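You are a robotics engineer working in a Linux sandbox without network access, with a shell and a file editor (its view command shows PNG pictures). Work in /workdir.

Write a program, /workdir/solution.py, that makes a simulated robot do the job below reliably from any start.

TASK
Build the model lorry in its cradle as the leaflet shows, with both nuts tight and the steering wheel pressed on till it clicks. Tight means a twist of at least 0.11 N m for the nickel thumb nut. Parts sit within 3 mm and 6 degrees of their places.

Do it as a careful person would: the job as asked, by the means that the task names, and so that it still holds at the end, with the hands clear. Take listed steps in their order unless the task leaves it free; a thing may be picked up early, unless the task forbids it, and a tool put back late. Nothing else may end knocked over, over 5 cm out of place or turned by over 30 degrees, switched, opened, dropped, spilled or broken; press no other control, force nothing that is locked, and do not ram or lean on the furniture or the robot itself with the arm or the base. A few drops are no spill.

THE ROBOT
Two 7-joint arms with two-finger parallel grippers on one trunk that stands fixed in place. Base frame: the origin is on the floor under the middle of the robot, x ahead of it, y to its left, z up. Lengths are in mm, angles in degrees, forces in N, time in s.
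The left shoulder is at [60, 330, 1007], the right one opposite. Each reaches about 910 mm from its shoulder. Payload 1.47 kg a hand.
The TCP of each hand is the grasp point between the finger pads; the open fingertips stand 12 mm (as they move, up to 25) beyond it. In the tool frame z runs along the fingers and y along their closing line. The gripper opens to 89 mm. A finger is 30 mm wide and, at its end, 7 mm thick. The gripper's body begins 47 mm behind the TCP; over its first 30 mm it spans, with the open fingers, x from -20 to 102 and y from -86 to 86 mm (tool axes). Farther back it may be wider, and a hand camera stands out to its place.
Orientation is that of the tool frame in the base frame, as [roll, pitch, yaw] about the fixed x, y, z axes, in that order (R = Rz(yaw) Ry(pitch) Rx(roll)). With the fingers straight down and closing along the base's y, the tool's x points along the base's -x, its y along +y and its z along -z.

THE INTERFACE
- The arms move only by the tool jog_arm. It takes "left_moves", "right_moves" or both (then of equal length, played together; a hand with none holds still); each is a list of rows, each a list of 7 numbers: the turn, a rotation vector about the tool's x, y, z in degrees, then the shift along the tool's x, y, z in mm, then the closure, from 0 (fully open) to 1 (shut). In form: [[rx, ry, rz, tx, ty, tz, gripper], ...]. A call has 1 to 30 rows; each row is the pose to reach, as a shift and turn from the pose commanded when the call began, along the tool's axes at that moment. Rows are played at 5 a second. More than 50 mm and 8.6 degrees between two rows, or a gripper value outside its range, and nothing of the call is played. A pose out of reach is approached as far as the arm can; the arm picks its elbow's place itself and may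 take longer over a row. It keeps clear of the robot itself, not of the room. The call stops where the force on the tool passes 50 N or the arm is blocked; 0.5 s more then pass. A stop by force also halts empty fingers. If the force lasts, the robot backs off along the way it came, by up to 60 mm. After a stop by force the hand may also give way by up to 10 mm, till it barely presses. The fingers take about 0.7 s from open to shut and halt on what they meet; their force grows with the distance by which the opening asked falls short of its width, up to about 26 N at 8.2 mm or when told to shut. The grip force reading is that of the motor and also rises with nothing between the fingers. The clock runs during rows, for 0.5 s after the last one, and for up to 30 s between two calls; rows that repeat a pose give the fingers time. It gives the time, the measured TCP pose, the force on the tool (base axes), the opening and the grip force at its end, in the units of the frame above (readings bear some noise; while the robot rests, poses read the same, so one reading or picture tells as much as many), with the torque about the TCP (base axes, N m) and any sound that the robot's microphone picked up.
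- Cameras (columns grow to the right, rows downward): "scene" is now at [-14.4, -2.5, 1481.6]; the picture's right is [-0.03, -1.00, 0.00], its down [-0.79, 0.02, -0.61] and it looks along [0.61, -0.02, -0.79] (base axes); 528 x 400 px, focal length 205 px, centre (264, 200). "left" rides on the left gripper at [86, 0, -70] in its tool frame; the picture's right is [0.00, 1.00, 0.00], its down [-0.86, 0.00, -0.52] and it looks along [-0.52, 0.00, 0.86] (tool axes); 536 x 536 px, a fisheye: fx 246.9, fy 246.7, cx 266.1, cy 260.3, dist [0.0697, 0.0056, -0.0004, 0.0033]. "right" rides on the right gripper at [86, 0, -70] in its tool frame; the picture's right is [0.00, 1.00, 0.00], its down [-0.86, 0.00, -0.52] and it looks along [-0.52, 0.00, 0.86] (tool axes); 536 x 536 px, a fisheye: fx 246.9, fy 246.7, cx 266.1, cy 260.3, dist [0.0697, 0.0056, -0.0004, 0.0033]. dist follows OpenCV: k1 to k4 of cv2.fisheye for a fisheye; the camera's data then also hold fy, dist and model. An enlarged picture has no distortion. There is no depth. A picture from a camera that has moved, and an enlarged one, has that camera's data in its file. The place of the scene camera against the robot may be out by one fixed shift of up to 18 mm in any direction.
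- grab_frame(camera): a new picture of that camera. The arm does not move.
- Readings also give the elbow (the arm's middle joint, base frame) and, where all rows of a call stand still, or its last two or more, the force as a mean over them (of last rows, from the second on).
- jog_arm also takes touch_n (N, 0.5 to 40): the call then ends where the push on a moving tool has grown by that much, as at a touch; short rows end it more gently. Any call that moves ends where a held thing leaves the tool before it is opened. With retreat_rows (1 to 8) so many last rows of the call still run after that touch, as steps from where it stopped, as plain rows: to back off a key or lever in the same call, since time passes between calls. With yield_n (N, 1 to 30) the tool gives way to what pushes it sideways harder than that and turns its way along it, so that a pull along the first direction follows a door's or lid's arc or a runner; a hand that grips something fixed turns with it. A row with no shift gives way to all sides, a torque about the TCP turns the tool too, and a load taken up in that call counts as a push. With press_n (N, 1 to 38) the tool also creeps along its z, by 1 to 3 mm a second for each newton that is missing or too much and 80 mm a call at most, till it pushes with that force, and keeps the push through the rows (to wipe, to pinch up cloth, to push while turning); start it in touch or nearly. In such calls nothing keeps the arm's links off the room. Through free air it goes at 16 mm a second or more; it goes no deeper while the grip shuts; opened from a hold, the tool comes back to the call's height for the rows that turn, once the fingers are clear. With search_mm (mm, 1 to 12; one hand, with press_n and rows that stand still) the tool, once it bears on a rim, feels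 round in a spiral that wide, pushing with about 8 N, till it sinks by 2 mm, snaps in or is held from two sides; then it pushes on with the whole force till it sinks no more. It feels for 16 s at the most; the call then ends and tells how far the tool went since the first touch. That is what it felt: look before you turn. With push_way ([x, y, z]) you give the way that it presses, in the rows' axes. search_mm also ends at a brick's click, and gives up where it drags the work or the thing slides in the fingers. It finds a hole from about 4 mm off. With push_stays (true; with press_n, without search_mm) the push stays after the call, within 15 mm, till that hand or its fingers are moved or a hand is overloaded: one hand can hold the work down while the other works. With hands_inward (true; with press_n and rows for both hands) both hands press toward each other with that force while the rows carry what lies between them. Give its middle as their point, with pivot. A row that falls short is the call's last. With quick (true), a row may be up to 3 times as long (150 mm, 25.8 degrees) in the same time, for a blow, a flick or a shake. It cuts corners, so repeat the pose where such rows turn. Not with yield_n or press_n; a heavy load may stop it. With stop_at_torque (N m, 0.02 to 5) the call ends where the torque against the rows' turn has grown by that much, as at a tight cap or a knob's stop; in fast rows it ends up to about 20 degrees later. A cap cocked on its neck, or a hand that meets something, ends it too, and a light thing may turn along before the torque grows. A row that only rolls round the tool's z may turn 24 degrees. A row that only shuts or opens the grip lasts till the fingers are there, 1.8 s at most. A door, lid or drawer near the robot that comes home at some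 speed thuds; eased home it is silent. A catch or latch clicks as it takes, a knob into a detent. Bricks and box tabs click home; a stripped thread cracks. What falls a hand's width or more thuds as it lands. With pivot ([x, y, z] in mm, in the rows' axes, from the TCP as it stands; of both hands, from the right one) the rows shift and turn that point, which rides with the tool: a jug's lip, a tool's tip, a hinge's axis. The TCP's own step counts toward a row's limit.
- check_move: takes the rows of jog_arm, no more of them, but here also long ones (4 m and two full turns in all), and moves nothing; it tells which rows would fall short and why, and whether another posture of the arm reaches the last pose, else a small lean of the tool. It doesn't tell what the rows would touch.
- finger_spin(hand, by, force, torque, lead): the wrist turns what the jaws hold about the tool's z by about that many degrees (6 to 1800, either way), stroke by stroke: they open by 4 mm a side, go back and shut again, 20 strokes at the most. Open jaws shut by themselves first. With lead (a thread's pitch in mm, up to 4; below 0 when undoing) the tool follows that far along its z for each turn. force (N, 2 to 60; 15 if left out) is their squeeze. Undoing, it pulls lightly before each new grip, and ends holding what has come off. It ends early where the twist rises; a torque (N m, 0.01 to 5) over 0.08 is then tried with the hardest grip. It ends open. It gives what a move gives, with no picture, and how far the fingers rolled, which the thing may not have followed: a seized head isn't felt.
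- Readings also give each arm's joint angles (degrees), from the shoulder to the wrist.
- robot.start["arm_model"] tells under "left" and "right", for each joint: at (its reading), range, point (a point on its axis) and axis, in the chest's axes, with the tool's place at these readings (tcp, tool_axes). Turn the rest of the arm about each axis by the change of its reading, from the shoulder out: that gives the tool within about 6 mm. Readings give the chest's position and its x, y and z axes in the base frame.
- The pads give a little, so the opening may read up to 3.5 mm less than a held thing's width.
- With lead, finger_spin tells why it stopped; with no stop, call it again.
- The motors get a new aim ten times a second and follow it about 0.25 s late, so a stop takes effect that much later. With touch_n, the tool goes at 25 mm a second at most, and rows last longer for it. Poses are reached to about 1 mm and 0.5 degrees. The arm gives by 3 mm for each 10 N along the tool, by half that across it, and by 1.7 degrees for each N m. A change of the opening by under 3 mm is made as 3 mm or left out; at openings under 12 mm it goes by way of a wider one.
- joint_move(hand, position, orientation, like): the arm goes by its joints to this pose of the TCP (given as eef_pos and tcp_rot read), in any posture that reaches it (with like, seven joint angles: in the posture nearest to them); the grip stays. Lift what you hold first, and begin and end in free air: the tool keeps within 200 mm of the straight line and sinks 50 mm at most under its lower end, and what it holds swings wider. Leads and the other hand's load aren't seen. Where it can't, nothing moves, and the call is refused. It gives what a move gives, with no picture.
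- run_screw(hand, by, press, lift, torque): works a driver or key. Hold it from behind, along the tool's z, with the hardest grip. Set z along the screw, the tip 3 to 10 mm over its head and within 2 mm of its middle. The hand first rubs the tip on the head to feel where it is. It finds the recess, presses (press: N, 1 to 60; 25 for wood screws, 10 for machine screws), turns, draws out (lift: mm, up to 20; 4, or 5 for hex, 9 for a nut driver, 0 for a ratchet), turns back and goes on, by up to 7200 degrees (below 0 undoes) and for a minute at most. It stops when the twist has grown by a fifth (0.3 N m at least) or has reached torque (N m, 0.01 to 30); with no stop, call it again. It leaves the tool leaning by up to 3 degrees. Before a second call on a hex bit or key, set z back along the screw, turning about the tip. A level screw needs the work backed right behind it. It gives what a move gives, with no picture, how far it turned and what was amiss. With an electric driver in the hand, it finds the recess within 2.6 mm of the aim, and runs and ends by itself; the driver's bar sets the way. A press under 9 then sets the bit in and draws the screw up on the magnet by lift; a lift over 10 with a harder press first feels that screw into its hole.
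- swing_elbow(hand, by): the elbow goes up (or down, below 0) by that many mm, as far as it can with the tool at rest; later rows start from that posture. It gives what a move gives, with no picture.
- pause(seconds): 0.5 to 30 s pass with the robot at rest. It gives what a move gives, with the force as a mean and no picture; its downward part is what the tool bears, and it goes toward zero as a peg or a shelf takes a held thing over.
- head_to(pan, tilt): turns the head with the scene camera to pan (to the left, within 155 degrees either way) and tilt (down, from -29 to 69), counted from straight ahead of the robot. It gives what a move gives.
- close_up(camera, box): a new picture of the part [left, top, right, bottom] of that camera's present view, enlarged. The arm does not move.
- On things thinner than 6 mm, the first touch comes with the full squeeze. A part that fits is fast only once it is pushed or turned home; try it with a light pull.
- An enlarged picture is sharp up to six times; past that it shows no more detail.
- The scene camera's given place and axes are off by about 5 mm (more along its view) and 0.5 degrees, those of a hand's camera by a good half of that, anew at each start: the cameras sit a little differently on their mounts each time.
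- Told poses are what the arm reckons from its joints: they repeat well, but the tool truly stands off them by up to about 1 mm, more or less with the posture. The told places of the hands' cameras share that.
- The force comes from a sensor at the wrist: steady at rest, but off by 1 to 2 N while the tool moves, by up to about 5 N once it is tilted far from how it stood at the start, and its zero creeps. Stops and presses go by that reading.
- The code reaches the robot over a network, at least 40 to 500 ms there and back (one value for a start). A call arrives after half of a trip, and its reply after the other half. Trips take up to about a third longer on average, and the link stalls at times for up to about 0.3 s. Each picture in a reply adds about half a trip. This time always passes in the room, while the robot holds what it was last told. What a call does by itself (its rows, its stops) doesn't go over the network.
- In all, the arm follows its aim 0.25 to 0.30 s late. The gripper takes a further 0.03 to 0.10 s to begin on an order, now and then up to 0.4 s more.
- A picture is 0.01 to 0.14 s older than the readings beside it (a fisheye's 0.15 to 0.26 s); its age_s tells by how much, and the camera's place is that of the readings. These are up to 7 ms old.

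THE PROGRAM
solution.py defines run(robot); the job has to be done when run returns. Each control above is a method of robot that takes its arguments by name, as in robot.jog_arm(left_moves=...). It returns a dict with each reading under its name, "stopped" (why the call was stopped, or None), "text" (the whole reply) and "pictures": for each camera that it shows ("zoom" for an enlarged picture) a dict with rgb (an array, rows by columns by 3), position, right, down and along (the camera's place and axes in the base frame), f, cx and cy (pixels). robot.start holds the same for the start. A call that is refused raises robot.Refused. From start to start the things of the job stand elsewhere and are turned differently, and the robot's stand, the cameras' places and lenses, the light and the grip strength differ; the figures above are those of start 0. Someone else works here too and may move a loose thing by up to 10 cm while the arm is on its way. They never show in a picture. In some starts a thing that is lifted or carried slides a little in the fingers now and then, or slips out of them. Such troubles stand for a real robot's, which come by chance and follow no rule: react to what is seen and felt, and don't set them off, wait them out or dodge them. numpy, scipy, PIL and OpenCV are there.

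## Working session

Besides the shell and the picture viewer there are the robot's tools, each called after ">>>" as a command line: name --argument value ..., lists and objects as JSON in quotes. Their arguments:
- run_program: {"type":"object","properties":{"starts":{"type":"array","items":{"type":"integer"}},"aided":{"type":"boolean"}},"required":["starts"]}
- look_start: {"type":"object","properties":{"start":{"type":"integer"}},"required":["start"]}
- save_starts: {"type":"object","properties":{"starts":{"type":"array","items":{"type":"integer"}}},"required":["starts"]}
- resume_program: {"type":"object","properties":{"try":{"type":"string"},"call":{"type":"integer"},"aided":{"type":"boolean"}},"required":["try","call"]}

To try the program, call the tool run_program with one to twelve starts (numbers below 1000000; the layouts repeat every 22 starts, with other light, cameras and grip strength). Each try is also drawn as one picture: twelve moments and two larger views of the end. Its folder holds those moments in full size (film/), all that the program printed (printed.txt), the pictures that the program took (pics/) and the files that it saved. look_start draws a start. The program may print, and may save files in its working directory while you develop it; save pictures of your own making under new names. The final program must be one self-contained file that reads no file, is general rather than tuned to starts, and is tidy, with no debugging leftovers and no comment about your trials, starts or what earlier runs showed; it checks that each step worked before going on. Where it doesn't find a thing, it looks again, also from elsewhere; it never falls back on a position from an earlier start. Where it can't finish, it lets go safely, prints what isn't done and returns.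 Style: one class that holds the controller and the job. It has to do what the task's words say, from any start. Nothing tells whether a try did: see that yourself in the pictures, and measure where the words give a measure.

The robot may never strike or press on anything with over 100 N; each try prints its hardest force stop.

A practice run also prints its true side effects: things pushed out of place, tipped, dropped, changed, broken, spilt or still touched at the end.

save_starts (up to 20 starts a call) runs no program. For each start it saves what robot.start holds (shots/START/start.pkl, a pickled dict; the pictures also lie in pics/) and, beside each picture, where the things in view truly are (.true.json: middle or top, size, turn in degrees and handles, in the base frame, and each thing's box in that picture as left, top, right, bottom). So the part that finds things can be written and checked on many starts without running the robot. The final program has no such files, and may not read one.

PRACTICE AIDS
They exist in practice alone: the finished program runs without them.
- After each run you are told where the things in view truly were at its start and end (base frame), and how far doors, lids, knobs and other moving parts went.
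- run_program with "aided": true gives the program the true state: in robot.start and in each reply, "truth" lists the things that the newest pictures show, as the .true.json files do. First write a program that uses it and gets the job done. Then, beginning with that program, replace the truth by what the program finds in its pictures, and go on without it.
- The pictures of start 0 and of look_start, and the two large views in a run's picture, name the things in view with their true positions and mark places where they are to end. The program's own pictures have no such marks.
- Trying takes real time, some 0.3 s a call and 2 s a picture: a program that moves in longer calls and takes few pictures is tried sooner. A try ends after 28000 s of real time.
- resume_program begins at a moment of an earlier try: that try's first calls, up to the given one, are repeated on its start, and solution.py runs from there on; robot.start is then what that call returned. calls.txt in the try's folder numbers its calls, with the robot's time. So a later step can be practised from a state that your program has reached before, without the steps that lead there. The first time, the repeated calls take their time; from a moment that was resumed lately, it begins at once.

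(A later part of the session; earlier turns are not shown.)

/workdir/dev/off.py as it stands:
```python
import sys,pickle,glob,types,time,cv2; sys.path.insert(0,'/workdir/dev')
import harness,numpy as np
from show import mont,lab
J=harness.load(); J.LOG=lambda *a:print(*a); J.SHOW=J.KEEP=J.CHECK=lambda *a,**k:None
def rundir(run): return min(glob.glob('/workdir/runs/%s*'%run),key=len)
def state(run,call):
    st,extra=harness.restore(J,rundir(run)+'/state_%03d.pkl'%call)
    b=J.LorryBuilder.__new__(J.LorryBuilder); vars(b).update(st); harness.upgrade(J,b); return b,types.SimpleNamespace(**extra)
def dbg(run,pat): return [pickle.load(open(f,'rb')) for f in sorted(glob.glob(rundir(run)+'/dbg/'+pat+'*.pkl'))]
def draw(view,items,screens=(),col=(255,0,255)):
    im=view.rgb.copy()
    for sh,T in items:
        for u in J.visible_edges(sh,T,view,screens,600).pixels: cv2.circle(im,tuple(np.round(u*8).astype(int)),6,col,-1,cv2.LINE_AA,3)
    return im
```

View /workdir/m1.png

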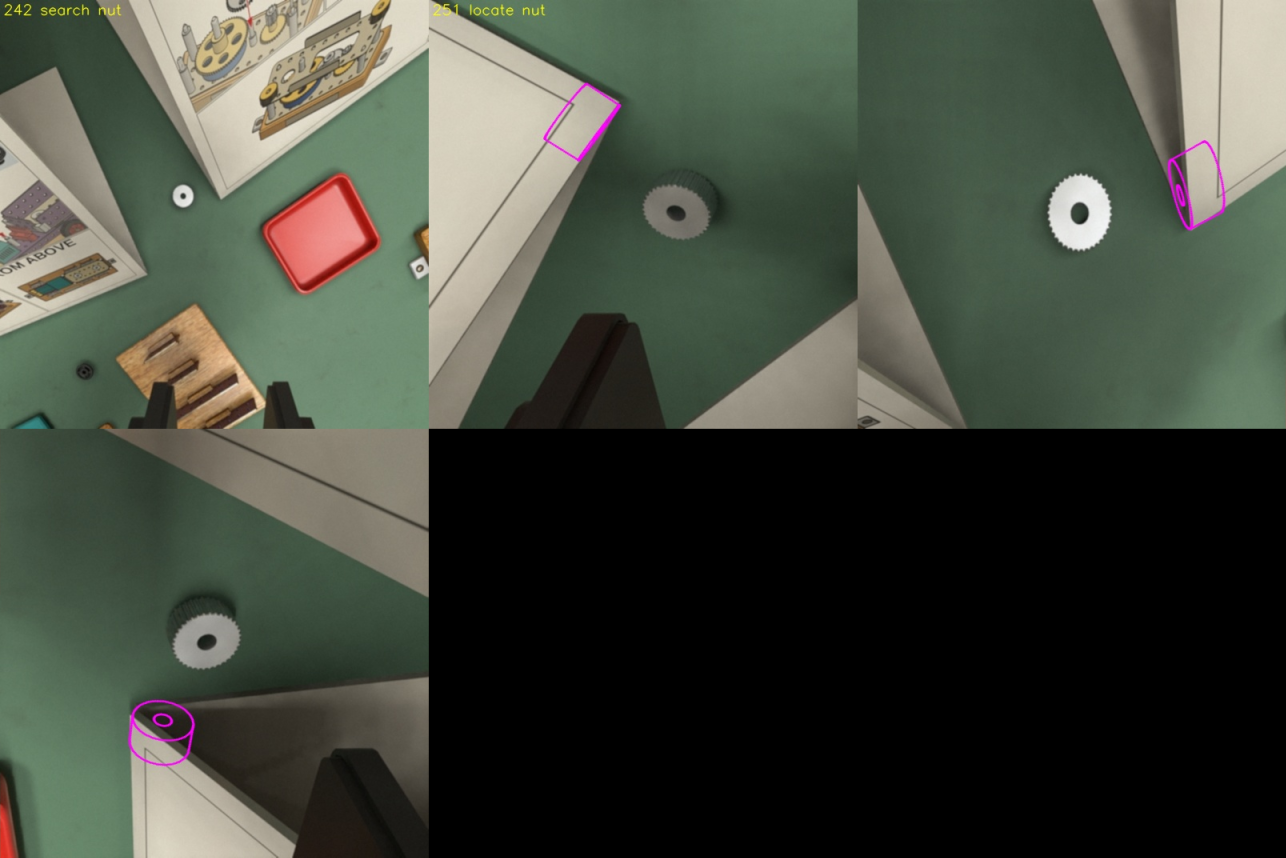

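```bash
cd /workdir && sed -n '/^def make_thing/,$p' src/3_see.py; ls dev/*.py | tr '\n' ' '
```

```text
def make_thing(kind, T, score=1.0):
    return SimpleNamespace(kind=kind, pose=T, score=score, seat=None, done=False, untouched=True)


def patches(view, colour, kind, level):
    """The places over the table of patches in a colour mask that may be things of the kind, the largest first."""
    scale, extent = view.fx / (view.pose[2, 3] - level), np.ptp(kind.shape.corners, axis=0)
    seeds = cv2.morphologyEx(cv2.medianBlur(colour.astype(np.uint8), 3), cv2.MORPH_CLOSE, disc(4 * scale))
    _, _, stats, centres = cv2.connectedComponentsWithStats(seeds)
    areas = stats[:, cv2.CC_STAT_AREA] / scale ** 2
    return [on_level(view, centres[i], level + extent[2] / 2)[0] for i in np.argsort(-areas)
            if i and 0.05 * extent[0] * max(extent[1], 10) < areas[i] < 10 * kind.size ** 2]


def sightings(view, kinds, level):
    """All that looks like one of the kinds standing on the table: things with a pose and a score."""
    tints, bare = tints_of(view)
    scale = view.fx / (view.pose[2, 3] - level)
    small = cv2.resize(cv2.medianBlur((~bare).astype(np.uint8), 5), None, fx=0.25, fy=0.25, interpolation=cv2.INTER_NEAREST)
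    bulky = cv2.resize(cv2.morphologyEx(small, cv2.MORPH_OPEN, disc(150 * scale / 4)), bare.shape[::-1])
    found = []
    for kind in kinds:
        colour = coloured(tints, kind.colour)
        evidence = (0.5 * colour + 0.5 * ~bare).astype(np.float32)
        radius = np.hypot(*np.ptp(kind.shape.corners, axis=0)[:2]) / 2
        yaws = (0,) if kind.spin is UP else np.arange(0, kind.period, np.clip(300 / radius, 6, 15))
        for x, y, _ in patches(view, colour * (1 - bulky), kind, level):
            matches = sorted((outline_match(view, evidence, kind.shape, flat(x, y, level, yaw), radius + 4) for yaw in yaws),
                             key=lambda match: -match[0])
            others = [m for m in matches if abs(wrap(yaw_of(m[1]) - yaw_of(matches[0][1]), kind.period)) > 60]
            for match, T in matches[:1] + others[:1]:
                if match > max(0.35, 0.8 * matches[0][0]):
                    _, T = outline_match(view, evidence, kind.shape, T, 6)
                    T, _ = search(kind.shape, T, [view], (3, 3, 0, 0, 0, 8 * (len(yaws) > 1)), pitch=0.8)
                    T, score = refine(kind.shape, T, [view], (2, 2, 0, 0, 0, 4), grain=0.4)
                    match, _ = outline_match(view, evidence, kind.shape, T, 0)
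                    found.append(make_thing(kind, T, match * (score + 0.3)))
    return found


def righted(kind, T):
    """Of the poses that leave a thing as it is, the most upright one, with its axis of pinching level if it is round."""
    poses = T @ kind.alike
    if kind.spin is not None:
        poses = combined(poses, turns(kind.spin, np.arange(-7, 8), kind.middle[2]))
    return poses[np.argmax(poses[:, 2, 2] + 0.01 * abs(poses[:, 2, 0]) * (kind.spin is UP))]


def distance_between(kind, one, other):
    """How far a thing's corners move, on average, from one pose to the other or its like."""
    corners = np.c_[kind.shape.corners, np.ones(len(kind.shape.corners))].T
    return np.linalg.norm((one - other @ kind.alike) @ corners, axis=1).mean(1).min()


def sits(kind, T, goal):
    """Whether a thing at T is on a goal: not beside it, not turned, and nowhere too high."""
    error = min(inverse(goal) @ T @ kind.alike, key=lambda offset: np.linalg.norm(turn_of(offset)))
    shifts = moved(error, kind.shape.corners) - kind.shape.corners
    LOG('   sits', error[:3, 3], turn_of(error), 'aside %.1f rise %.1f' % (np.linalg.norm(shifts[:, :2].mean(0)), shifts[:, 2].max()))
    return np.linalg.norm(shifts[:, :2].mean(0)) < 2.2 and np.linalg.norm(turn_of(error)) < 9 and shifts[:, 2].max() < 1.8


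def leads_in(view, kind, top, ignored):
    """Where, over the points of a top and off the ignored ones, a weighed view shows most evidence for the kind."""
    level, leads = top[0, 2], []
    scale = view.fx / (view.pose[2, 3] - level)

    def pixels_of(points):
        return project(view, points[moved(inverse(view.pose), points)[:, 2] > 80]).astype(np.int32)

    wanted = cv2.fillConvexPoly(np.zeros_like(view.evidence), cv2.convexHull(pixels_of(top)), 1)
    wanted = cv2.dilate(wanted, np.ones((int(90 * scale),) * 2))
    for pixel in pixels_of(ignored).tolist():
        cv2.circle(wanted, pixel, int(12 * scale), 0, -1)
    solid = cv2.blur(wanted * (view.evidence > 0.75), (5, 5)) ** 4
    for _ in range(3):
        amount = cv2.filter2D(solid, -1, np.float32(disc(kind.size * scale)), borderType=cv2.BORDER_CONSTANT)
        _, most, _, pixel = cv2.minMaxLoc(amount)
        if most < 12 * scale ** 2:
            break
        patch = solid * cv2.circle(np.zeros_like(solid), pixel, int((kind.size / 2 + 8) * scale), 1, -1)
        row, column = np.rint(center_of_mass(patch)).astype(int)
        ray = rays_of(view, (column, row))[0]
        leads.append(view.pose[:3, 3] + ray * (min(view.depth[row, column], (level - view.pose[2, 3]) / ray[2]) - 10))
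        solid -= patch
    return leads


def volume_of(views, screens, ticks, level):
    """For each cell of a lattice, how much weighed views speak for (up to 1) or against (below 0) the thing being there."""
    cells = np.stack(np.meshgrid(*ticks, indexing="ij"), -1)
    points, pros, cons = cells.reshape(len(ticks[0]), -1, 3), 0, 0
    for view in views:
        covered = sampled(view, np.minimum(view.depth, 1e4), points) < np.linalg.norm(points - view.pose[:3, 3], axis=2) - 1.5
        vote = sampled(view, np.float32(np.interp(view.evidence, (0, 0.25, 0.5, 1), (-1, -0.1, 0, 1))), points) * ~covered
        pros, cons = pros + np.maximum(vote, 0), cons + np.maximum(-vote, 0)
    volume = ((pros * 0.15 ** cons - 0.4 * cons) / len(views)).reshape(cells.shape[:3])
    volume[cells[..., 2] < level - 1] = -0.6
    for shape, T in screens:
        for solid, faces in zip(shape.solids, shape.planes):
            block = tuple(slice(*np.searchsorted(tick, (values.min(), values.max()))) for tick, values in zip(ticks, moved(T, solid).T))
            volume[block][(moved(inverse(T), cells[block]) @ faces[:, :3].T + faces[:, 3] < -1).all(-1)] = -0.6
    return volume


def best_shifts(volume, clouds):
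    """For each cloud of offsets in cells, the cell round which it gathers the most of a volume."""
    offsets = np.rint(clouds).astype(int)
    margin = abs(offsets).max()
    windows = sliding_window_view(np.pad(volume, margin, constant_values=-0.4), volume.shape)
    return np.array([np.unravel_index(sum(windows[tuple(cell)] for cell in cloud + margin).argmax(), volume.shape) for cloud in offsets])


def climb(volume, points, frames, places, spreads, tilting):
    """Move poses of points, in a volume's cells, by shrinking random steps to where they gather most; the best first."""
    gyration, random = np.sqrt(points.var(0).sum() - points.var(0)), np.random.default_rng(0)
    for spread in spreads:
        smooth = gaussian_filter(volume, max(0.6 * spread, 0.6))
        for _ in range(9):
            steps = random.normal(size=(2, len(places), 20, 3)) * spread * np.linspace(0, 1, 20)[:, None]
            swings, vertical = steps[0] / gyration, frames[:, None, 2]
            if not tilting:
                swings = vertical * (swings * vertical).sum(2, keepdims=True)
            frames = frames[:, None] @ Rotation.from_rotvec(swings.reshape(-1, 3)).as_matrix().reshape(-1, 20, 3, 3)
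            places = places[:, None] + steps[1]
            index = np.moveaxis(np.rint(frames @ points.T + places[..., None]).astype(int), 2, 0)
            scores = smooth.ravel()[np.ravel_multi_index(index, smooth.shape, mode="clip")].mean(-1)
            best = np.arange(len(places)), scores.argmax(1)
            frames, places, scores = frames[best], places[best], scores[best]
    return [(frames[i], places[i]) for i in np.argsort(-scores)]


def gap_below(kind, T, screens, level):
    """How far a thing could fall till it meets the table or a screen."""
    points = moved(T, kind.shape.cloud[::3])
    eye = points.mean(0) + 1e4 * UP
    distance = np.linalg.norm(points - eye, axis=1)
    return min((cast(eye, (points - eye) / distance[:, None], screens)[0] - distance).min(), points[:, 2].min() - level)


def rough_poses(kind, views, screens, place, level):
    """Poses in which a thing near a place lies within the evidence of all views: tilted any way, and on each of its sides."""
    cell, half = max(1.3, kind.size / 50), kind.size / 2 + 45
    corner = np.array([place[0] - half, place[1] - half, level - 4.5 * cell])
    ticks = [np.arange(start, start + length, cell) for start, length in zip(corner, (2 * half, 2 * half, 135))]
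    volume = volume_of(views, screens, ticks, level)
    volume = 0.25 * volume + 0.75 * maximum_filter(volume, 3)
    middle = kind.shape.cloud.mean(0)
    points = (np.random.default_rng(0).permutation(kind.shape.cloud)[:150] - middle) / cell
    sides = np.concatenate([turns(AHEAD, (0, 90, 180, 270)), turns(LEFT, (90, 270))])
    frames = combined(turns(UP, range(0, 360, 15)), sides)[:, :3, :3]
    coarse = gaussian_filter(maximum_filter(volume, 2), 1)[::3, ::3, ::3]
    places = 3.0 * best_shifts(coarse, points[:50] @ frames.transpose(0, 2, 1) / 3)
    spreads, poses = (kind.size / cell / 20, kind.size / cell / 40, 0.4), []
    for tilting, wanted, group in [(False, 2, slice(side, None, 6)) for side in range(6)] + [(True, 8, slice(None))]:
        wanted += len(poses)
        for frame, position in climb(volume, points, frames[group], places[group], spreads, tilting)[:60 if tilting else 8]:
            T = righted(kind, np.block([[frame, (corner + cell * position - frame @ middle)[:, None]], [np.eye(4)[3]]]))
            gap = 0 if tilting else gap_below(kind, T, screens, level)
            T = flat(z=-gap * (-5 < gap < 9)) @ T
            if all(distance_between(kind, T, other) > max(2.5, kind.size / 25) for other in poses):
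                poses.append(T)
            if len(poses) == wanted:
                break
    return poses


def depth_in(kind, T, screens, level):
    """How deep a thing would be in the table or in a screen."""
    points = moved(T, kind.shape.cloud)
    depths = [-(moved(inverse(frame), points[::3]) @ faces[:, :3].T + faces[:, 3]).max(1).min()
              for shape, frame in screens for faces in shape.planes]
    return max([level - points[:, 2].min(), *depths])


def levelled(kind, T):
    """The pose, turned about the thing's middle till the side that faces down most is level."""
    down = min(kind.sides @ T[:3, :3].T, key=lambda normal: normal[2])
    middle, axis = moved(T, kind.middle), np.cross(UP, down)
    return pose(middle, axis / (np.linalg.norm(axis) + 1e-9) * tilt_of(-down)) @ flat(*-middle) @ T


def locate(kind, views, screens, place, level, guesses=()):
    """The thing of the kind, any way up, that fits weighed views of a place best; level poses are likelier."""
    def tried(T, tilting=True, grains=(0.6, 0.4, 0.25)):
        freedom = np.array([1, 1, 1, turn * tilting, turn * tilting, turn])
        for grain in grains:
            T, score = refine(kind.shape, T, views, freedom * grain * 8, screens, grain)
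        match = np.mean([outline_match(view, view.evidence, kind.shape, T, 0)[0] for view in views])
        resting = depth_in(kind, T, screens, level) < 3 and gap_below(kind, T, screens, level) < 4
        return make_thing(kind, T, (match + 0.3) * score * (1 if resting else 0.75) * (1 if tilting else 1.12))

    def best(things):
        return max(things, key=lambda thing: thing.score)

    turn = np.degrees(6 / kind.size)
    poses = [search(kind.shape, T, views, (12, 12, 0, 0, 0, 3), screens, 0.8)[0] for T in guesses
             if np.linalg.norm((moved(T, kind.middle) - place)[:2]) < kind.size / 2 + 30]
    found = sorted(map(tried, poses + rough_poses(kind, views, screens, place, level)), key=lambda thing: -thing.score)[:3]
    found += [tried(found[0].pose @ turns(axis, [180], kind.middle[2])[0]) for axis in np.eye(3)]
    free, flush = best(found), best(tried(levelled(kind, thing.pose), False) for thing in found)
    thing = best([free, flush])
    T = righted(kind, tried(thing.pose, thing is free, [0.15]).pose)
    height = moved(T, kind.shape.corners)[:, 2].min() - level
    return make_thing(kind, flat(z=-height * (thing is flush and abs(height) < 2)) @ T, thing.score)


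def overlap(one, other):
    """The share of the smaller one's footprint that two things have in common."""
    hulls = [cv2.convexHull(moved(thing.pose, thing.kind.shape.corners)[:, :2].astype(np.float32)) for thing in (one, other)]
    return cv2.intersectConvexConvex(*hulls)[0] / min(map(cv2.contourArea, hulls))


def lay_of_the_table(views, things, middle, cell=8):
    """Points that bound whatever stands on the table besides the things, and points well inside its free top."""
    xs, ys = (np.arange(-700, 701, cell) + middle[i] for i in (0, 1))
    bare = [cv2.morphologyEx(tints_of(view)[1].astype(np.uint8), cv2.MORPH_OPEN, disc(7)) for view in views]
    known = [np.max([silhouette(view, thing.kind.shape, thing.pose) for thing in things], axis=0) for view in views]
    explained = [a | cv2.dilate(b, disc(11 if view.dist is None else 5)) for a, b, view in zip(bare, known, views)]

    def shown(masks, z):
        points = lattice(xs, ys, z)
        return np.max([sampled(view, 255 * mask, points) > 250 for view, mask in zip(views, masks)], axis=0).astype(np.uint8)

    _, labels = cv2.connectedComponents(cv2.morphologyEx(shown(bare, middle[2]), cv2.MORPH_OPEN, disc(3)))
    main = np.argwhere(labels == np.bincount(labels[labels > 0]).argmax())[:, ::-1].astype(np.float32)
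    table = cv2.fillConvexPoly(np.zeros(labels.shape, np.uint8), np.rint(cv2.boxPoints(cv2.minAreaRect(main))).astype(np.int32), 1)
    standing = cv2.morphologyEx(cv2.erode(table, disc(5)) * (1 - shown(explained, middle[2])), cv2.MORPH_OPEN, disc(3))
    free = lattice(xs, ys, middle[2])[cv2.erode(table * (1 - standing), disc(11)) > 0]
    points = []
    for z in middle[2] + np.arange(cell, 330, cell):
        above = standing * (1 - shown(explained, z))
        points.append(lattice(xs, ys, z)[standing > cv2.erode(above, disc(3))])
        standing = above
    return np.vstack(points), free
dev/bias.py dev/build.py dev/cal0.py dev/col0.py dev/col1.py dev/cover.py dev/dbg.py dev/det0.py dev/dims.py dev/dims2.py dev/dims3.py dev/e1.py dev/e2.py dev/e3.py dev/e4.py dev/e5.py dev/e52.py dev/e53.py dev/e54.py dev/e55.py dev/e56.py dev/e6.py dev/e7.py dev/ed.py dev/ev.py dev/exp1.py dev/exp2.py dev/exp3.py dev/fallback_056.py dev/find0.py dev/fk.py dev/geo.py dev/harness.py dev/joints.py dev/lg.py dev/lib0.py dev/lib1.py dev/loc1.py dev/locall.py dev/mdl.py dev/meas.py dev/obs0.py dev/off.py dev/ortho0.py dev/pic.py dev/plan0.py dev/show.py dev/stat0.py dev/stat1.py dev/sum.py dev/t1.py dev/t2.py dev/t3.py dev/t4.py dev/t5.py dev/t6.py dev/t7.py dev/t8.py dev/t9.py dev/top.py 
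```

```bash
cd /workdir && python3 dev/ev.py 057_start119 470 1300 | grep -v "sits\|apparent" | awk '!/locate nut 0\.(0|1|2)/ && !/search/' | cut -c1-170 | head -50; cat dev/locall.py; ls runs/*/dbg/*_case.pkl | wc -l
```

```text
479 locate nut 0.37 [386.89 -343.3 762.05] 86.81
482 placed load bed [0.6 0.6 0.6 0.6]
482 plan nut (left, c12.9 w19, tip, [6.6, -0, -3.99], [-176.4, -12.85, 15.11], [-90, 60, -0], goal 0 room 2.3) (+109)
488 refit nut [0.09 0.09 0.1] [-3.13 0.55 0.01] 0.03
488 SETBACK the nut is not where it was
522 locate nut 0.4 [431.27 -376.84 799.41] 0.0
525 placed load bed [0.6 0.6 0.59 0.6]
525 plan nut None (+18)
525 drag right [38.97 -22.5 0] 2.1793979313735057 ([433.71, -378.04, 804.41], 60, 0)
653 locate nut 0.4 [390.59 -338.32 762.48] 90.0
656 placed load bed [0.6 0.6 0.59 0.6]
656 plan nut (left, c12.9 w19, tip, [3.39, 0, 1.98], [-173.91, -19.24, 16.44], [0, 50, 0], goal 2 room 3.4) (+109)
662 refit nut [0.03 0.09 0.11] [-21.45 -3.43 0.01] -4.49
662 SETBACK the nut is not where it was
678 locate nut 0.34 [389.88 -353.05 762.21] 90.0
714 locate nut 0.34 [388 -341.8 757.23] 90.0
717 placed load bed [0.6 0.6 0.6 0.59]
717 plan nut (left, c17.4 w19, tip, [2.32, -0, -2.72], [-177.57, -9.63, 15.73], [-50.19, 60.23, -10.27], goal 1 room 1.5) (+109)
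723 refit nut [0.11 0.09 0.17] [-7.04 -1.63 0] 3.53
723 SETBACK the nut is not where it was
748 locate nut 0.41 [431.62 -376.73 799.56] 0.0
751 placed load bed [0.59 0.59 0.59 0.59]
751 plan nut None (+18)
751 drag right [38.97 -22.5 0] 2.12681359161988 ([433.86, -378.27, 804.56], 60, 0)
786 locate nut 0.31 [387.52 -342.6 761.11] 90.0
813 locate nut 0.39 [387.91 -342.67 759.88] 90.0
816 placed load bed [0.59 0.59 0.59 0.6]
816 plan nut (left, c15.4 w19, tip, [4.34, -0, -8.45], [-178.06, -9.68, 14.71], [0, 60, 0], goal 2 room 3.3) (+109)
822 refit nut [0.08 0.09 0.11] [-15.7 0.06 0.01] -0.27
822 SETBACK the nut is not where it was
856 locate nut 0.36 [389.79 -345.45 774.76] 90.0
874 locate nut 0.32 [388.01 -338.84 756.97] 90.0
1001 SETBACK a nut was not found
1041 locate nut 0.34 [387.71 -342.57 756.1] 90.0
1050 locate nut 0.34 [431.76 -377.05 799.24] 0.0
1053 placed load bed [0.6 0.6 0.6 0.6]
1053 plan nut None (+18)
1053 drag right [38.97 -22.5 0] 2.134351360113129 ([434.38, -377.75, 804.24], 60, 0)
1079 locate nut 0.32 [387.79 -350.08 758.04] 90.0
1088 locate nut 0.37 [432.16 -377 799.3] 0.0
1091 placed load bed [0.6 0.6 0.59 0.59]
1091 plan nut None (+17)
1091 drag right [38.97 -22.5 0] 2.211310894129017 ([434.82, -377.6, 804.3], 60, 0)
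1117 locate nut 0.34 [388.91 -338.7 741.58] 0.0
1153 locate nut 0.35 [390.19 -343.08 757.39] 87.57
1177 locate nut 0.32 [391.55 -351.98 760.46] 83.42
1195 locate nut 0.36 [389.12 -332.73 742.1] 0.0
1279 SETBACK a nut was not found
1279 Traceback (most recent call last):
1279 File "job.py", line 2209, in persist
from loc1 import *
import re
from multiprocessing import Pool
def one(f):
    kind,views,things,place,level,truth=case(f)
    th=J.locate(kind,views,screens(things,place),place,level,GUESS); m=J.moved(th.pose,kind.middle); c=J.moved(th.pose,(kind.shape.corners.min(0)+kind.shape.corners.max(0))/2)
    known=[J.moved(t.pose,(kind.shape.corners.min(0)+kind.shape.corners.max(0))/2) for t in things if t.kind is kind]
    tr=[t for t in truth or [] if kind.name in t['name'] and not (kind is J.CAB and 'roof' in t['name']) and 'centre' in t and all(np.linalg.norm(k-t['centre'])>7 for k in known)]
    t=min(tr,key=lambda t:np.linalg.norm(t['centre']-c),default=None)
    return '%s %s %s %.2f tilt %d '%(f.split('/')[-3],f.split('/')[-1][:-9],kind.name,th.score,J.tilt_of(th.pose[:3,2]))+('err %.0f off %.0f z%d tilt %s'%(np.linalg.norm(t['centre']-c),np.linalg.norm(t['centre']-place),t['centre'][2]-740,t.get('tilt')) if t else 'at %s'%c.round())
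if __name__=='__main__':
    fs=[f for f in sorted(glob.glob('/workdir/runs/*/dbg/*_case.pkl')) if re.search(sys.argv[1],f) and not (len(sys.argv)>2 and re.search(sys.argv[2],f))]
    J.LOG=lambda *a:None
    with Pool(2) as p:
        for r in p.imap(one,fs): print(r)
405
```

```bash
cd /workdir && grep -h "locate nut" runs/04[1-9]*/log.txt runs/05[0-6]*/log.txt runs/057_start1{13,15,21,26,30}/log.txt | cut -c1-80; cat dev/loc1.py | head -20; grep -n "^NUT\|^STEER\|^CAB\|^BED\|clarity\|^COLOURS" -A0 src/2_parts.py; grep -n "COLOURS = " -A12 src/*.py
```

```text
   locate nut 0.43 [ 351.08 -456.64  744.17] 61.59
   locate nut 0.07 [ 621.8  -695.78  749.15] 50.16
   locate nut 0.1 [ 613.67 -691.67  762.62] 68.52
   locate nut 0.08 [ 617.03 -695.    754.23] 53.46
   locate nut 0.39 [ 398.82 -699.65  746.48] 82.4
   locate nut 0.1 [ 614.54 -698.17  758.66] 63.96
   locate nut 0.08 [ 613.28 -708.51  770.26] 85.33
   locate nut 0.15 [ 613.42 -708.89  754.09] 85.77
   locate nut 0.64 [ 392.56 -697.29  749.01] 86.59
   locate nut 0.15 [ 614.94 -229.61  774.85] 86.48
   locate nut 0.1 [ 621.   -341.05  762.09] 73.78
   locate nut 0.22 [ 420.73 -389.29  842.6 ] 38.85
   locate nut 0.21 [ 389.52 -343.91  757.19] 84.47
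   locate nut 0.08 [ 601.99 -239.88  771.25] 81.9
   locate nut 0.29 [ 433.02 -472.12  743.84] 77.06
   locate nut 0.08 [ 770.11 -282.03  796.31] 54.76
   locate nut 0.1 [ 735.04 -438.69  758.79] 41.95
   locate nut 0.11 [ 760.94 -503.41  756.09] 41.53
   locate nut 0.34 [ 433.36 -240.56  740.74] 34.09
   locate nut 0.12 [ 611.27 -264.46  785.28] 71.39
   locate nut 0.15 [ 613.9  -341.75  777.85] 81.93
   locate nut 0.42 [ 434.11 -238.62  741.18] 78.57
   locate nut 0.17 [ 595.14 -236.35  748.65] 87.45
   locate nut 0.16 [ 595.36 -236.11  748.49] 86.99
   locate nut 0.12 [ 619.76 -357.78  768.49] 87.87
   locate nut 0.44 [ 433.44 -240.57  740.35] 87.13
   locate nut 0.27 [ 597.76 -232.11  745.91] 87.66
   locate nut 0.12 [ 626.36 -365.06  786.63] 50.77
   locate nut 0.45 [ 433.21 -239.37  739.61] 87.9
   locate nut 0.08 [ 602.03 -247.82  773.01] 85.18
   locate nut 0.1 [ 614.73 -342.41  777.57] 83.26
   locate nut 0.45 [ 433.64 -239.28  740.64] 76.13
   locate nut 0.09 [ 636.63 -245.88  801.52] 75.55
   locate nut 0.1 [ 632.54 -363.26  778.64] 79.3
   locate nut 0.45 [ 433.43 -240.22  740.07] 89.46
   locate nut 0.27 [ 597.62 -232.05  745.84] 88.04
   locate nut 0.09 [ 637.54 -338.4   794.64] 79.99
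   locate nut 0.35 [ 433.16 -240.03  740.28] 33.21
   locate nut 0.11 [ 611.38 -266.86  781.32] 51.23
   locate nut 0.1 [ 633.26 -364.53  777.69] 73.78
   locate nut 0.36 [ 433.05 -240.69  739.64] 89.34
   locate nut 0.09 [ 639.5  -249.43  791.65] 79.4
   locate nut 0.06 [ 625.86 -360.81  785.43] 52.64
   locate nut 0.45 [ 433.2  -239.87  740.3 ] 87.39
   locate nut 0.27 [ 597.83 -231.93  746.02] 87.42
   locate nut 0.1 [ 616.16 -354.1   802.85] 50.67
   locate nut 0.46 [ 433.4  -239.32  740.07] 87.68
   locate nut 0.09 [ 601.56 -249.59  775.94] 68.02
   locate nut 0.1 [ 633.26 -364.37  777.89] 74.16
   locate nut 0.45 [ 433.44 -238.56  740.62] 77.91
   locate nut 0.09 [ 638.65 -248.96  793.99] 79.72
   locate nut 0.09 [ 640.99 -338.39  800.99] 75.67
   locate nut 0.45 [ 433.39 -239.95  740.4 ] 89.56
   locate nut 0.27 [ 597.74 -232.2   745.42] 87.19
   locate nut 0.08 [ 617.91 -351.45  797.91] 89.7
   locate nut 0.36 [ 433.04 -241.18  739.63] 77.91
   locate nut 0.11 [ 619.38 -263.54  770.43] 51.95
   locate nut 0.12 [ 615.07 -342.5   775.6 ] 82.69
   locate nut 0.44 [ 433.85 -238.67  741.21] 79.23
   locate nut 0.27 [581.44 112.65 757.71] 73.46
   locate nut 0.22 [642.19  83.26 796.56] 84.74
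   locate nut 0.64 [530.97   0.15 745.11] 0.0
   locate nut 0.21 [624.87 147.27 850.58] 85.38
   locate nut 0.06 [660.39  89.69 809.19] 70.76
   locate nut 0.57 [651.97   0.08 745.59] 6.75
   locate nut 0.69 [651.8   -0.   745.26] 6.95
   locate nut 0.11 [633.43 130.7  850.13] 61.02
   locate nut 0.62 [652.03   0.29 745.86] 5.45
   locate nut 0.55 [652.14  -0.07 745.89] 5.92
   locate nut 0.7 [651.94  -0.04 745.47] 5.95
   locate nut 0.19 [718.13  58.75 863.57] 78.6
   locate nut 0.4 [652.56   0.14 749.86] 37.64
   locate nut 0.11 [ 423.9  -434.27  807.57] 59.76
   locate nut 0.25 [ 409.23 -439.39  786.02] 90.0
   locate nut 0.11 [ 435.62 -471.02  871.54] 72.6
   locate nut 0.75 [ 333.8  -498.77  744.82] 0.0
   locate nut 0.58 [ 589.35 -170.69  744.47] 0.0
   locate nut 0.1 [642.3   27.5  803.48] 84.14
   locate nut 0.24 [555.03  71.28 757.41] 90.0
   locate nut 0.2 [605.01  44.76 799.84] 74.14
   locate nut 0.71 [442.51 -42.33 745.47] 0.0
   locate nut 0.16 [670.65  10.57 864.38] 88.57
   locate nut 0.73 [ 557.61 -112.15  745.47] 0.0
   locate nut 0.71 [ 394.51 -205.93  743.77] 0.0
   locate nut 0.24 [ 713.41 -304.17  750.12] 83.39
   locate nut 0.08 [ 738.06 -298.51  765.1 ] 90.0
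   locate nut 0.07 [ 808.08 -289.43  781.67] 90.0
   locate nut 0.66 [ 667.87 -329.05  744.01] 0.0
   locate nut 0.67 [ 403.36 -811.26  744.02] 0.0
import sys; sys.path.insert(0,'/workdir/dev')
from off import *
GUESS=[]
def case(f):
    kind,views,things,place,level,truth=harness.restore(J,f)
    for v in views: v.mask=None
    global GUESS
    if isinstance(level,tuple): level,GUESS[:]=level
    else: GUESS[:]=[t.pose@J.flat(0,y,4) for t in things if t.kind is J.HOLDER and kind in J.BOARDS for _,y in J.BOARDS_IN_HOLDER]
    return kind,[J.weighed(v,kind,things) for v in views],things,place,level,truth
def screens(things,place): return [(t.kind.shape,t.pose) for t in things if np.linalg.norm(t.pose[:3,3]-place)<180]
if __name__=='__main__':
    f=glob.glob(rundir(sys.argv[1])+'/dbg/%s_case.pkl'%sys.argv[2])[0]
    kind,views,things,place,level,truth=case(f)
    t0=time.time(); th=J.locate(kind,views,screens(things,place),place,level,GUESS); print(time.time()-t0,th.score,J.moved(th.pose,kind.middle),place,[(t['name'],t.get('centre'),t.get('tilt')) for t in truth or [] if kind.name in t['name']])
    ims=[draw(v,[(kind.shape,th.pose)],screens(things,place)) for v in views]+[np.repeat((v.evidence*255).astype(np.uint8)[...,None],3,2) for v in views]
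    ims=[cv2.resize(i,(440,440)) for i in ims]
    cv2.imwrite('m1.png',np.vstack([np.hstack(ims[:3]),np.hstack(ims[3:])])[...,::-1])
138:def make_kind(name, shape, colour, pinches=(), count=1, period=180, flip=None, spin=None, clarity=1.0):
--
142:    clarity: how well its edges show, compared with those of painted things.
--
151:                           alike=alike, spin=spin, middle=middle, sides=sides_of(shape), clarity=clarity,
--
160:BED = make_kind("load bed", bed_shape(), "cream", [pinch("y", 58), pinch("z", 1.5, 9.25)])
161:NUT = make_kind("nut", nut_shape(), "nickel", [pinch("y", 19)], 2, flip=LEFT, spin=UP, clarity=0.7)
--
168:STEERING_WHEEL = make_kind("steering wheel", steering_wheel_shape(), "black", [pinch("y", 19), pinch("y", 8.4)], spin=UP)
169:CAB = make_kind("cab", cab_shape(), "cream", [pinch("y", 48), pinch("x", 40)])
src/3_see.py:36:COLOURS = {
src/3_see.py-37-    "black": ((0.10, 0.03, -3.0), (0.35, 0.25, -0.25)),
src/3_see.py-38-    "purple": ((0.26, 0.22, -3.0), (0.70, 0.80, 3.0)),
src/3_see.py-39-    "red": ((0.45, -0.10, -3.0), (2.50, 0.25, 3.0)),
src/3_see.py-40-    "wood": ((0.30, -0.60, -3.0), (0.70, 0.05, 3.0)),
src/3_see.py-41-    "brass": ((0.10, -0.90, -3.0), (0.50, -0.16, 3.0)),
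src/3_see.py-42-    "cream": ((0.13, -0.17, -0.8), (0.33, 0.22, 3.0)),
src/3_see.py-43-    "teal": ((-1.0, 0.07, -3.0), (0.04, 0.26, 3.0)),
src/3_see.py-44-    "nickel": ((0.12, 0.07, -0.2), (0.32, 0.27, 3.0)),
src/3_see.py-45-}
src/3_see.py-46-
src/3_see.py-47-
src/3_see.py-48-# Glossy things take on the colour beside them, but stay bluer than this.
```

```bash
cd /workdir/dev && time python3 locall.py 'runs/0(4[5-9]|5[0-9])_' '057_start119' > loc_before.txt; wc -l loc_before.txt; python3 - <<'E'
import re,collections
d=collections.defaultdict(lambda:([],[]))
for l in open('/workdir/dev/loc_before.txt'):
    m=re.match(r'(\S+) (\d+) ([a-z ]+) ([\d.-]+) tilt \d+ (?:err (\d+) off (\d+))?',l)
    ok=m[5] is not None and int(m[5])<8
    d[m[3]][0 if ok else 1].append((float(m[4]),m[6] and int(m[6])))
for k,(a,b) in d.items(): print(k,'TRUE',sorted(x for x,_ in a),'FALSE',[(x,o) for x,o in sorted(b,key=lambda z:z[0]) if x>0.25 or (o or 99)<45])
E
```

```text
Still running in the background as job /tmp/bash_jobs.1000/a4da34857c5d (pid 10333).
```

```bash
cd /workdir && grep -n "def cradle_shape" -A14 src/2_parts.py; sed -n '/^def make_kind/,$p' src/2_parts.py
```

```text
25:def cradle_shape():
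26-    base = np.vstack([oblong(-108, 108, -52, 52, 0, 2.5), oblong(-108, 108, -52, 52, 7.5, 2.5),
27-                      oblong(-105.6, 105.6, -49.6, 49.6, 10, 1.6)])
28-    chocks = mirrored([np.vstack([oblong(11, 20, 25, 44, 10), oblong(15, 20, 25, 44, 16)])], "x", "y")
29-    solids = [base, *mirrored([box(108, 123, -9, 9, 0, 4)], "x"), *(s + x * AHEAD for s in chocks for x in AXLES)]
30-    return make_shape(solids, marks=[(oblong(0, 44, 37, 49, 10), UP)], spacing=1.5)
31-
32-
33-def holder_shape():
34-    base = np.vstack([*(oblong(-54.7, 54.7, -71.8, 71.8, z, 2) for z in (0, 3)), oblong(-53.7, 53.7, -70.8, 70.8, 4, 1.6)])
35-    cheeks = mirrored([box(-15.5, 15.5, 1.55, 4.85, 4, 11.7)], "y")
36-    return make_shape([base, *(cheek + y * LEFT for cheek in cheeks for y in (-54, -18, 18, 54))], spacing=1.5)
37-
38-
39-def wheel_set_shape():
def make_kind(name, shape, colour, pinches=(), count=1, period=180, flip=None, spin=None, clarity=1.0):
    """A kind of thing.

    period: the turn about z that leaves it as it was; flip, spin: axes about which a half turn or any turn does;
    clarity: how well its edges show, compared with those of painted things.
    """
    middle = np.array([0, 0, np.mean([shape.solids[0][:, 2].min(), shape.solids[0][:, 2].max()])])
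    alike = turns(UP, np.arange(0, 360, period))
    if flip is not None:
        alike = combined(alike, turns(flip, HALF_TURN, middle[2]))
    if spin is not None:
        alike = combined(alike, turns(spin, np.arange(-75, 91, 15), middle[2]))
    return SimpleNamespace(name=name, shape=shape, colour=colour, pinches=pinches, holds=None, count=count, period=period,
                           alike=alike, spin=spin, middle=middle, sides=sides_of(shape), clarity=clarity,
                           size=np.linalg.norm(np.ptp(shape.corners, axis=0)))


HALF_TURN = (0, 180)
CRADLE = make_kind("cradle", cradle_shape(), "wood", period=360)
HOLDER = make_kind("board holder", holder_shape(), "wood")
WHEEL_SET = make_kind("wheel set", wheel_set_shape(), "black", [pinch("x", 4), pinch("x", 37.7)], 3, spin=LEFT)
CHASSIS = make_kind("chassis", chassis_shape(), "purple", [pinch("y", 44), pinch("z", 14, 16)], period=360)
BED = make_kind("load bed", bed_shape(), "cream", [pinch("y", 58), pinch("z", 1.5, 9.25)])
NUT = make_kind("nut", nut_shape(), "nickel", [pinch("y", 19)], 2, flip=LEFT, spin=UP, clarity=0.7)
END_BOARD = make_kind("end board", board_shape(20.7, 1), "purple",
                      [pinch("y", 1.8), pinch("x", 41.4), pinch("z", 28, 14)], 2, flip=LEFT)
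SIDE_BOARD = make_kind("side board", board_shape(46.6, 3), "purple", [pinch("y", 1.8), pinch("z", 28, 14)], 2, flip=LEFT)
SEAT = make_kind("seat", seat_shape(), "red", [pinch("y", 32), pinch("x", 12)], period=360)
BONNET = make_kind("bonnet", bonnet_shape(), "teal", [pinch("y", 32), pinch("x", 38)])
RADIATOR = make_kind("radiator", radiator_shape(), "brass", [pinch("y", 36), pinch("x", 10)])
STEERING_WHEEL = make_kind("steering wheel", steering_wheel_shape(), "black", [pinch("y", 19), pinch("y", 8.4)], spin=UP)
CAB = make_kind("cab", cab_shape(), "cream", [pinch("y", 48), pinch("x", 40)])
ROOF = make_kind("roof", roof_shape(), "teal", [pinch("y", 52), pinch("x", 44)])
LOOSE = (HOLDER, WHEEL_SET, CHASSIS, BED, NUT, SEAT, BONNET, RADIATOR, STEERING_WHEEL, CAB, ROOF)
BOARDS = (END_BOARD, SIDE_BOARD)
BOARDS_IN_HOLDER = ((SIDE_BOARD, -54), (SIDE_BOARD, -18), (END_BOARD, 18), (END_BOARD, 54))


def make_step(kind, guides, seats, entry, rest=0.0):
    """seats: its places in the first guide's frame; entry, rest: how far above them it engages, and stands till fastened."""
    return SimpleNamespace(kind=kind, guides=guides, seats=seats, entry=entry, rest=rest)


FRONT = (CHASSIS, SEAT, BONNET, RADIATOR, STEERING_WHEEL)
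LEAFLET = (
    make_step(WHEEL_SET, (CRADLE,), [flat(x, 0, 10) for x in AXLES], 7),
    make_step(CHASSIS, (CRADLE, WHEEL_SET), [flat(0, 0, 22)], 10),
    make_step(BED, FRONT, [flat(-48, 0, 23)], 19),
    make_step(NUT, (BED,), [flat(x, 0, 10) for x in (-26, 26)], 10, rest=5.3),
    make_step(END_BOARD, (BED,), [flat(x, 0, 10, 90) for x in (-52.15, 52.15)], 16),
    make_step(SIDE_BOARD, (BED,), [flat(0, y, 10) for y in (-26.2, 26.2)], 16),
    make_step(SEAT, FRONT, [flat(19, 0, 23)], 9),
    make_step(BONNET, FRONT, [flat(70, 0, 23)], 9),
    make_step(RADIATOR, FRONT, [flat(95, 0, 23)], 31),
    make_step(STEERING_WHEEL, FRONT, [flat(38, 0, 45)], 9, rest=2),
    make_step(CAB, FRONT, [flat(29.9, 0, 17)], 31),
    make_step(ROOF, (CAB,), [flat(0, 0, 52)], 6),
)
RANK = {kind.name: number for number, kind in enumerate((CRADLE, *(step.kind for step in LEAFLET), HOLDER))}
```

```bash
cd /workdir/dev; wc -l loc_before.txt; ls ../runs/0{4[5-9],5[0-9]}_*/dbg/*_case.pkl | grep -v 057_start119 | wc -l; top -bn1 | head -12 | tail -6; echo $OMP_NUM_THREADS; cat /tmp/bash_jobs.1000/a4da34857c5d/stderr | tail -5
```

```text
132 loc_before.txt
306
  PID USER      PR  NI    VIRT    RES    SHR S  %CPU  %MEM     TIME+ COMMAND
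10338 agent     20   0  659012 180288  27508 R  96.6   4.4  19:57.18 python3.13
10339 agent     20   0  642344 165040  27508 R  96.6   4.0  19:55.64 python3.13
    1 root      10 -10   67388  14968  10036 S   0.0   0.4   4:52.52 process_a+
    2 root      20   0       0      0      0 S   0.0   0.0   0:00.02 kthreadd
    3 root      20   0       0      0      0 S   0.0   0.0   0:00.00 pool_work+
```

```bash
cd /workdir && python3 dev/ev.py 057_start121 300 680 | grep -v "sits\|apparent" | cut -c1-190 | head -90
```

```text
318 placed nut [0.53 0.53 0.54 0.23]
318 plan end board (right, c3.3 w1, tip, [0, 0, 21], [101.04, 0, 0], [1.07, -0, 0], goal 0 room 14.1) (+1)
323 refit end board [0.86 0.86 0.86] [-0.87 -0.06 0.02] 0.28
323 plan end board (right, c2.6 w1, tip, [0, 0, 21], [-78.68, -0, -0], [1.07, -0, 0], goal 0 room 14.1) 
329 grasp [-0.23 -0.18 1.12]
335 INJECT end board height 87.0 w 0.0
336 SETBACK the end board slipped out of the fingers
339 search end board []
348 locate end board 0.21 [503.01 -471.37 865.17] 22.48
357 locate end board 0.24 [510.27 -441.43 764.37] 9.82
360 search end board [[497.01, -450.3, 765.21]]
369 locate end board 0.25 [512.41 -447.27 763.27] 0.0
372 search end board [[494.06, -596.64, 748.09], [852.37, -302.46, 748.18], [568.34, -451.07, 759.08]]
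381 locate end board 0.84 [495.49 -595.36 753.28] 0.0
381 plan end board (right, c3.6 w1, tip, [0, 0, 21], [101.04, 0, 0], [0.98, -0, 0], goal 1 room 14.1) (+1)
385 refit end board [0.89 0.89 0.89] [-1.04 0.02 -0.02] 0.04
385 plan end board (right, c3.2 w1, tip, [0, 0, 21], [101.07, 0, 0], [0.98, -0, 0], goal 1 room 14.1) 
391 grasp [0.31 -0.66 -0.14]
393 SETBACK the end board slipped out of the fingers
396 search end board []
405 locate end board 0.83 [608.3 -677.71 756.94] 0.0
405 plan end board (right, c3.3 w1, tip, [0, 0, 21], [101.05, -0, 0], [0.98, -0, 0], goal 1 room 13.6) (+1)
408 refit end board [0.79 0.79 0.79] [0.22 -0.08 0.04] -0.15
408 plan end board (right, c2.7 w1, tip, [0, 0, 21], [91.13, 0, 0], [0.98, -0, 0], goal 0 room 19.8) 
414 grasp [-0.21 -0.04 0.78]
417 INJECT end board height 83.0 w 0.0
418 SETBACK the end board slipped out of the fingers
421 search end board []
430 locate end board 0.83 [493.62 -595.36 753.28] 0.0
430 plan end board (right, c2.8 w1, tip, [0, 0, 21], [91.03, -0, 0], [0.98, -0, 0], goal 0 room 19.8) (+1)
433 refit end board [0.83 0.83 0.83] [0.62 -0.2 0.07] -0.04
433 plan end board (right, c2.7 w1, tip, [0, 0, 21], [90.99, -0, 0], [0.98, -0, 0], goal 0 room 19.8) 
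439 grasp [-0.4 0.04 0.46]
441 SETBACK the end board slipped out of the fingers
444 search end board [[477.5, -594.88, 749.46]]
453 locate end board 1.07 [476.91 -594.85 740.18] 90.0
453 plan end board (right, c22.3 w41, tip, [0, -14.25, 9.95], [0.87, 70, -0], [90.98, -20, 0], goal 1 room 20.0) (+1)
457 refit end board [0.89 0.89 0.89] [0.81 0.27 0.06] -0.34
457 plan end board (right, c3.2 w1, tip, [0, 0, 21], [100.71, -0, 0], [0.98, -0, 0], goal 1 room 13.6) 
463 grasp [0.03 0.9 1.02]
472 down 0.6
474 placed end board [0.9 0.9 0.85 0.79]
477 placed end board [0.81 0.81 0.81 0.8]
477 plan end board (right, c21.8 w41, tip, [0, -14.25, 9.95], [0.87, 70, -0], [-88.84, -20, 0], goal 0 room 20.0) 
480 refit end board [0.99 1 1] [1.44 0.34 0.19] 0.09
480 plan end board (right, c21.8 w41, tip, [0, -14.25, 9.95], [0.95, 70, -0], [-88.84, -20, 0], goal 0 room 20.0) 
487 SETBACK the fingers met something beside the end board
490 search end board [[477.85, -595.25, 749.47]]
499 locate end board 1.15 [476.59 -595.08 740.18] 90.0
502 placed end board [0.71 0.72 0.71 0.66]
505 placed end board [0.74 0.74 0.74 0.74]
509 REACH row 1'}

505 plan end board (right, c23.9 w41, tip, [0, -14.25, 9.95], [0.78, 70, -0], [-89.09, -20, 0], goal 0 room 20.0) 
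509 unwinding [-89 -14 66 105 13 81 -10]
510 joint_move
512 refit end board [1.01 1.01 1.01] [1.32 0.18 0.15] 0.14
512 plan end board (right, c23.8 w41, tip, [0, -14.25, 9.95], [0.92, 70, -0], [-89.09, -20, 0], goal 0 room 20.0) 
518 grasp [-0.73 0.09 1.1]
521 SETBACK the end board slipped out of the fingers
524 search end board [[438.54, -450.43, 749.17]]
533 locate end board 1.17 [435.63 -449.73 740.18] 90.0
536 placed end board [0.7 0.7 0.7 0.64]
539 placed end board [0.72 0.72 0.73 0.73]
539 plan end board (right, c13.2 w41, tip, [0, -2.89, 23.64], [76.27, 10, 0], [-103.73, 10, -0], goal 0 room 5.3) (+8)
542 refit end board [0.98 0.98 0.98] [-0.24 0.07 -0.05] 0.03
542 plan end board (right, c12.9 w41, tip, [0, -2.89, 23.64], [76.29, 10, 0], [-103.73, 10, -0], goal 0 room 5.3) 
548 grasp [0.18 -0.74 -0.98]
557 search end board [[434.2, -599.27, 749.47], [494.29, -475.23, 795.11]]
566 locate end board 1.2 [433.93 -599.23 740.18] 90.0
569 placed end board [0.7 0.7 0.7 0.64]
572 placed end board [0.74 0.74 0.74 0.74]
576 REACH row 1'}

572 plan end board (right, c22.9 w41, tip, [0, -14.25, 9.95], [76.65, 70, 0], [-88.98, -20, 0], goal 0 room 20.0) 
576 unwinding [102 10 -122 106 8 80 -7]
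577 joint_move
579 refit end board [1.03 1.03 1.03] [0.07 0.36 0.02] -0.07
579 plan end board (right, c22.7 w41, tip, [0, -14.25, 9.95], [76.58, 70, 0], [-88.98, -20, 0], goal 0 room 20.0) 
587 SETBACK the fingers missed the end board
590 search end board [[426.5, -601.51, 749.47], [493.18, -466.62, 789.11]]
599 locate end board 1.1 [425.9 -601.12 740.18] 90.0
602 placed end board [0.71 0.72 0.72 0.64]
605 placed end board [0.74 0.74 0.74 0.73]
605 plan end board (right, c25.0 w41, tip, [-0, 7.64, 11.49], [-103.36, -30, -0], [90.96, 60, 0], goal 0 room 20.0) 
608 refit end board [1.03 1.02 1.02] [0.03 0.84 0.26] -0.13
608 plan end board (right, c24.7 w41, tip, [-0, 7.64, 11.49], [-103.49, -30, -0], [90.96, 60, 0], goal 0 room 20.0) 
614 grasp [-0.98 0.53 -0.21]
623 down -0.2
625 placed end board [0.82 0.82 0.81 0.77]
```

```bash
cd /workdir && grep -B4 "^SETBACK the .* slipped" runs/057_start121/log.txt | grep -v "^ " | cut -c1-230 | sed -n '12,16p;24,40p'; grep -h -B3 "^SETBACK the .* slipped" runs/05[0-4]_*/log.txt | grep -c INJECT;  grep -h "^SETBACK the .* slipped" runs/05[0-4]_*/log.txt | sort | uniq -c
```

```text
--
391 470/836 jog_a r 2  [608.5, -677.7, 789.0] [179.9, 0.0, 100.9] w 2.0 F [-0.6, -0.1, -0.1] [-45, 48, 18, 78, -16, 56, -125]  
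grasp [ 0.31 -0.66 -0.14] [ 0.1   0.   -0.17] 2.0
392 471/838 jog_a r 3  [607.9, -677.9, 833.9] [179.9, 0.0, 100.8] w 0.0 F [-0.5, 0.3, -0.6] [-45, 44, 19, 77, -15, 61, -125] stopped in row 3 (right hand): the held thing left the tool; the comma 
393 471/839 jog_a r 2  [608.2, -677.8, 834.3] [179.9, 0.0, 100.9] w 12.9 F [-0.2, 0.1, -0.5] [-45, 44, 19, 77, -15, 61, -125]  
--
439 524/940 jog_a r 2  [493.7, -594.2, 785.3] [180.0, 0.2, 91.1] w 2.0 F [0.2, 0.2, -0.3] [-96, 62, 77, 114, -68, 68, -80]  
grasp [-0.4   0.04  0.46] [0.   0.2  0.11] 2.0
440 525/941 jog_a r 3  [493.7, -594.5, 830.2] [179.8, 0.4, 91.1] w 0.0 F [0.1, 0.0, -0.7] [-98, 59, 82, 114, -64, 71, -82] stopped in row 3 (right hand): the held thing left the tool; the comma 
441 525/942 jog_a r 2  [493.6, -594.4, 830.1] [179.8, 0.3, 91.1] w 12.9 F [0.2, -0.1, -0.4] [-98, 59, 82, 114, -64, 71, -82]  
SETBACK the end board slipped out of the fingers
--
grasp [-0.73  0.09  1.1 ] [-0.2   0.4  -0.15] 42.0
519 609/1103 jog_a r 3  [450.4, -594.5, 808.7] [-179.5, -69.6, 0.5] w 42.0 F [-0.2, -0.2, -0.2] [46, -85, -110, 154, 7, -21, -107]  
520 611/1108 jog_a r 26  [524.5, -494.8, 872.6] [-179.6, 10.2, -79.5] w 30.8 F [0.3, -0.2, 0.5] [5, 17, -30, 114, 20, 59, 44] stopped in row 22 (right hand): the held thing left the tool; the comm 
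521 612/1110 jog_a r 2  [524.2, -494.9, 872.4] [-179.5, 10.3, -79.4] w 52.1 F [0.0, -0.1, 0.0] [5, 17, -30, 114, 20, 59, 43]  
SETBACK the end board slipped out of the fingers
--
grasp [-0.29  0.09 -0.04] [0.   0.   0.21] 2.0
659 773/1408 jog_a r 3  [572.2, -685.1, 833.6] [-179.9, 0.0, 101.2] w 2.0 F [-0.1, 0.6, 0.0] [-34, 38, -1, 86, 0, 56, -136]  
660 774/1410 jog_a r 30  [566.5, -664.2, 884.4] [180.0, 0.1, 87.5] w 0.0 F [0.2, 0.2, 0.1] [-31, 31, -3, 89, 2, 60, -122] stopped in row 4 (right hand): the held thing left the tool; the comma 
661 774/1411 jog_a r 2  [566.6, -664.2, 884.5] [180.0, 0.1, 87.6] w 12.9 F [0.2, 0.5, 0.0] [-31, 31, -3, 89, 2, 60, -122]  
0
      2 SETBACK the bonnet slipped out of the fingers
      1 SETBACK the chassis slipped out of the fingers
      1 SETBACK the load bed slipped out of the fingers
      2 SETBACK the radiator slipped out of the fingers
      4 SETBACK the side board slipped out of the fingers
```

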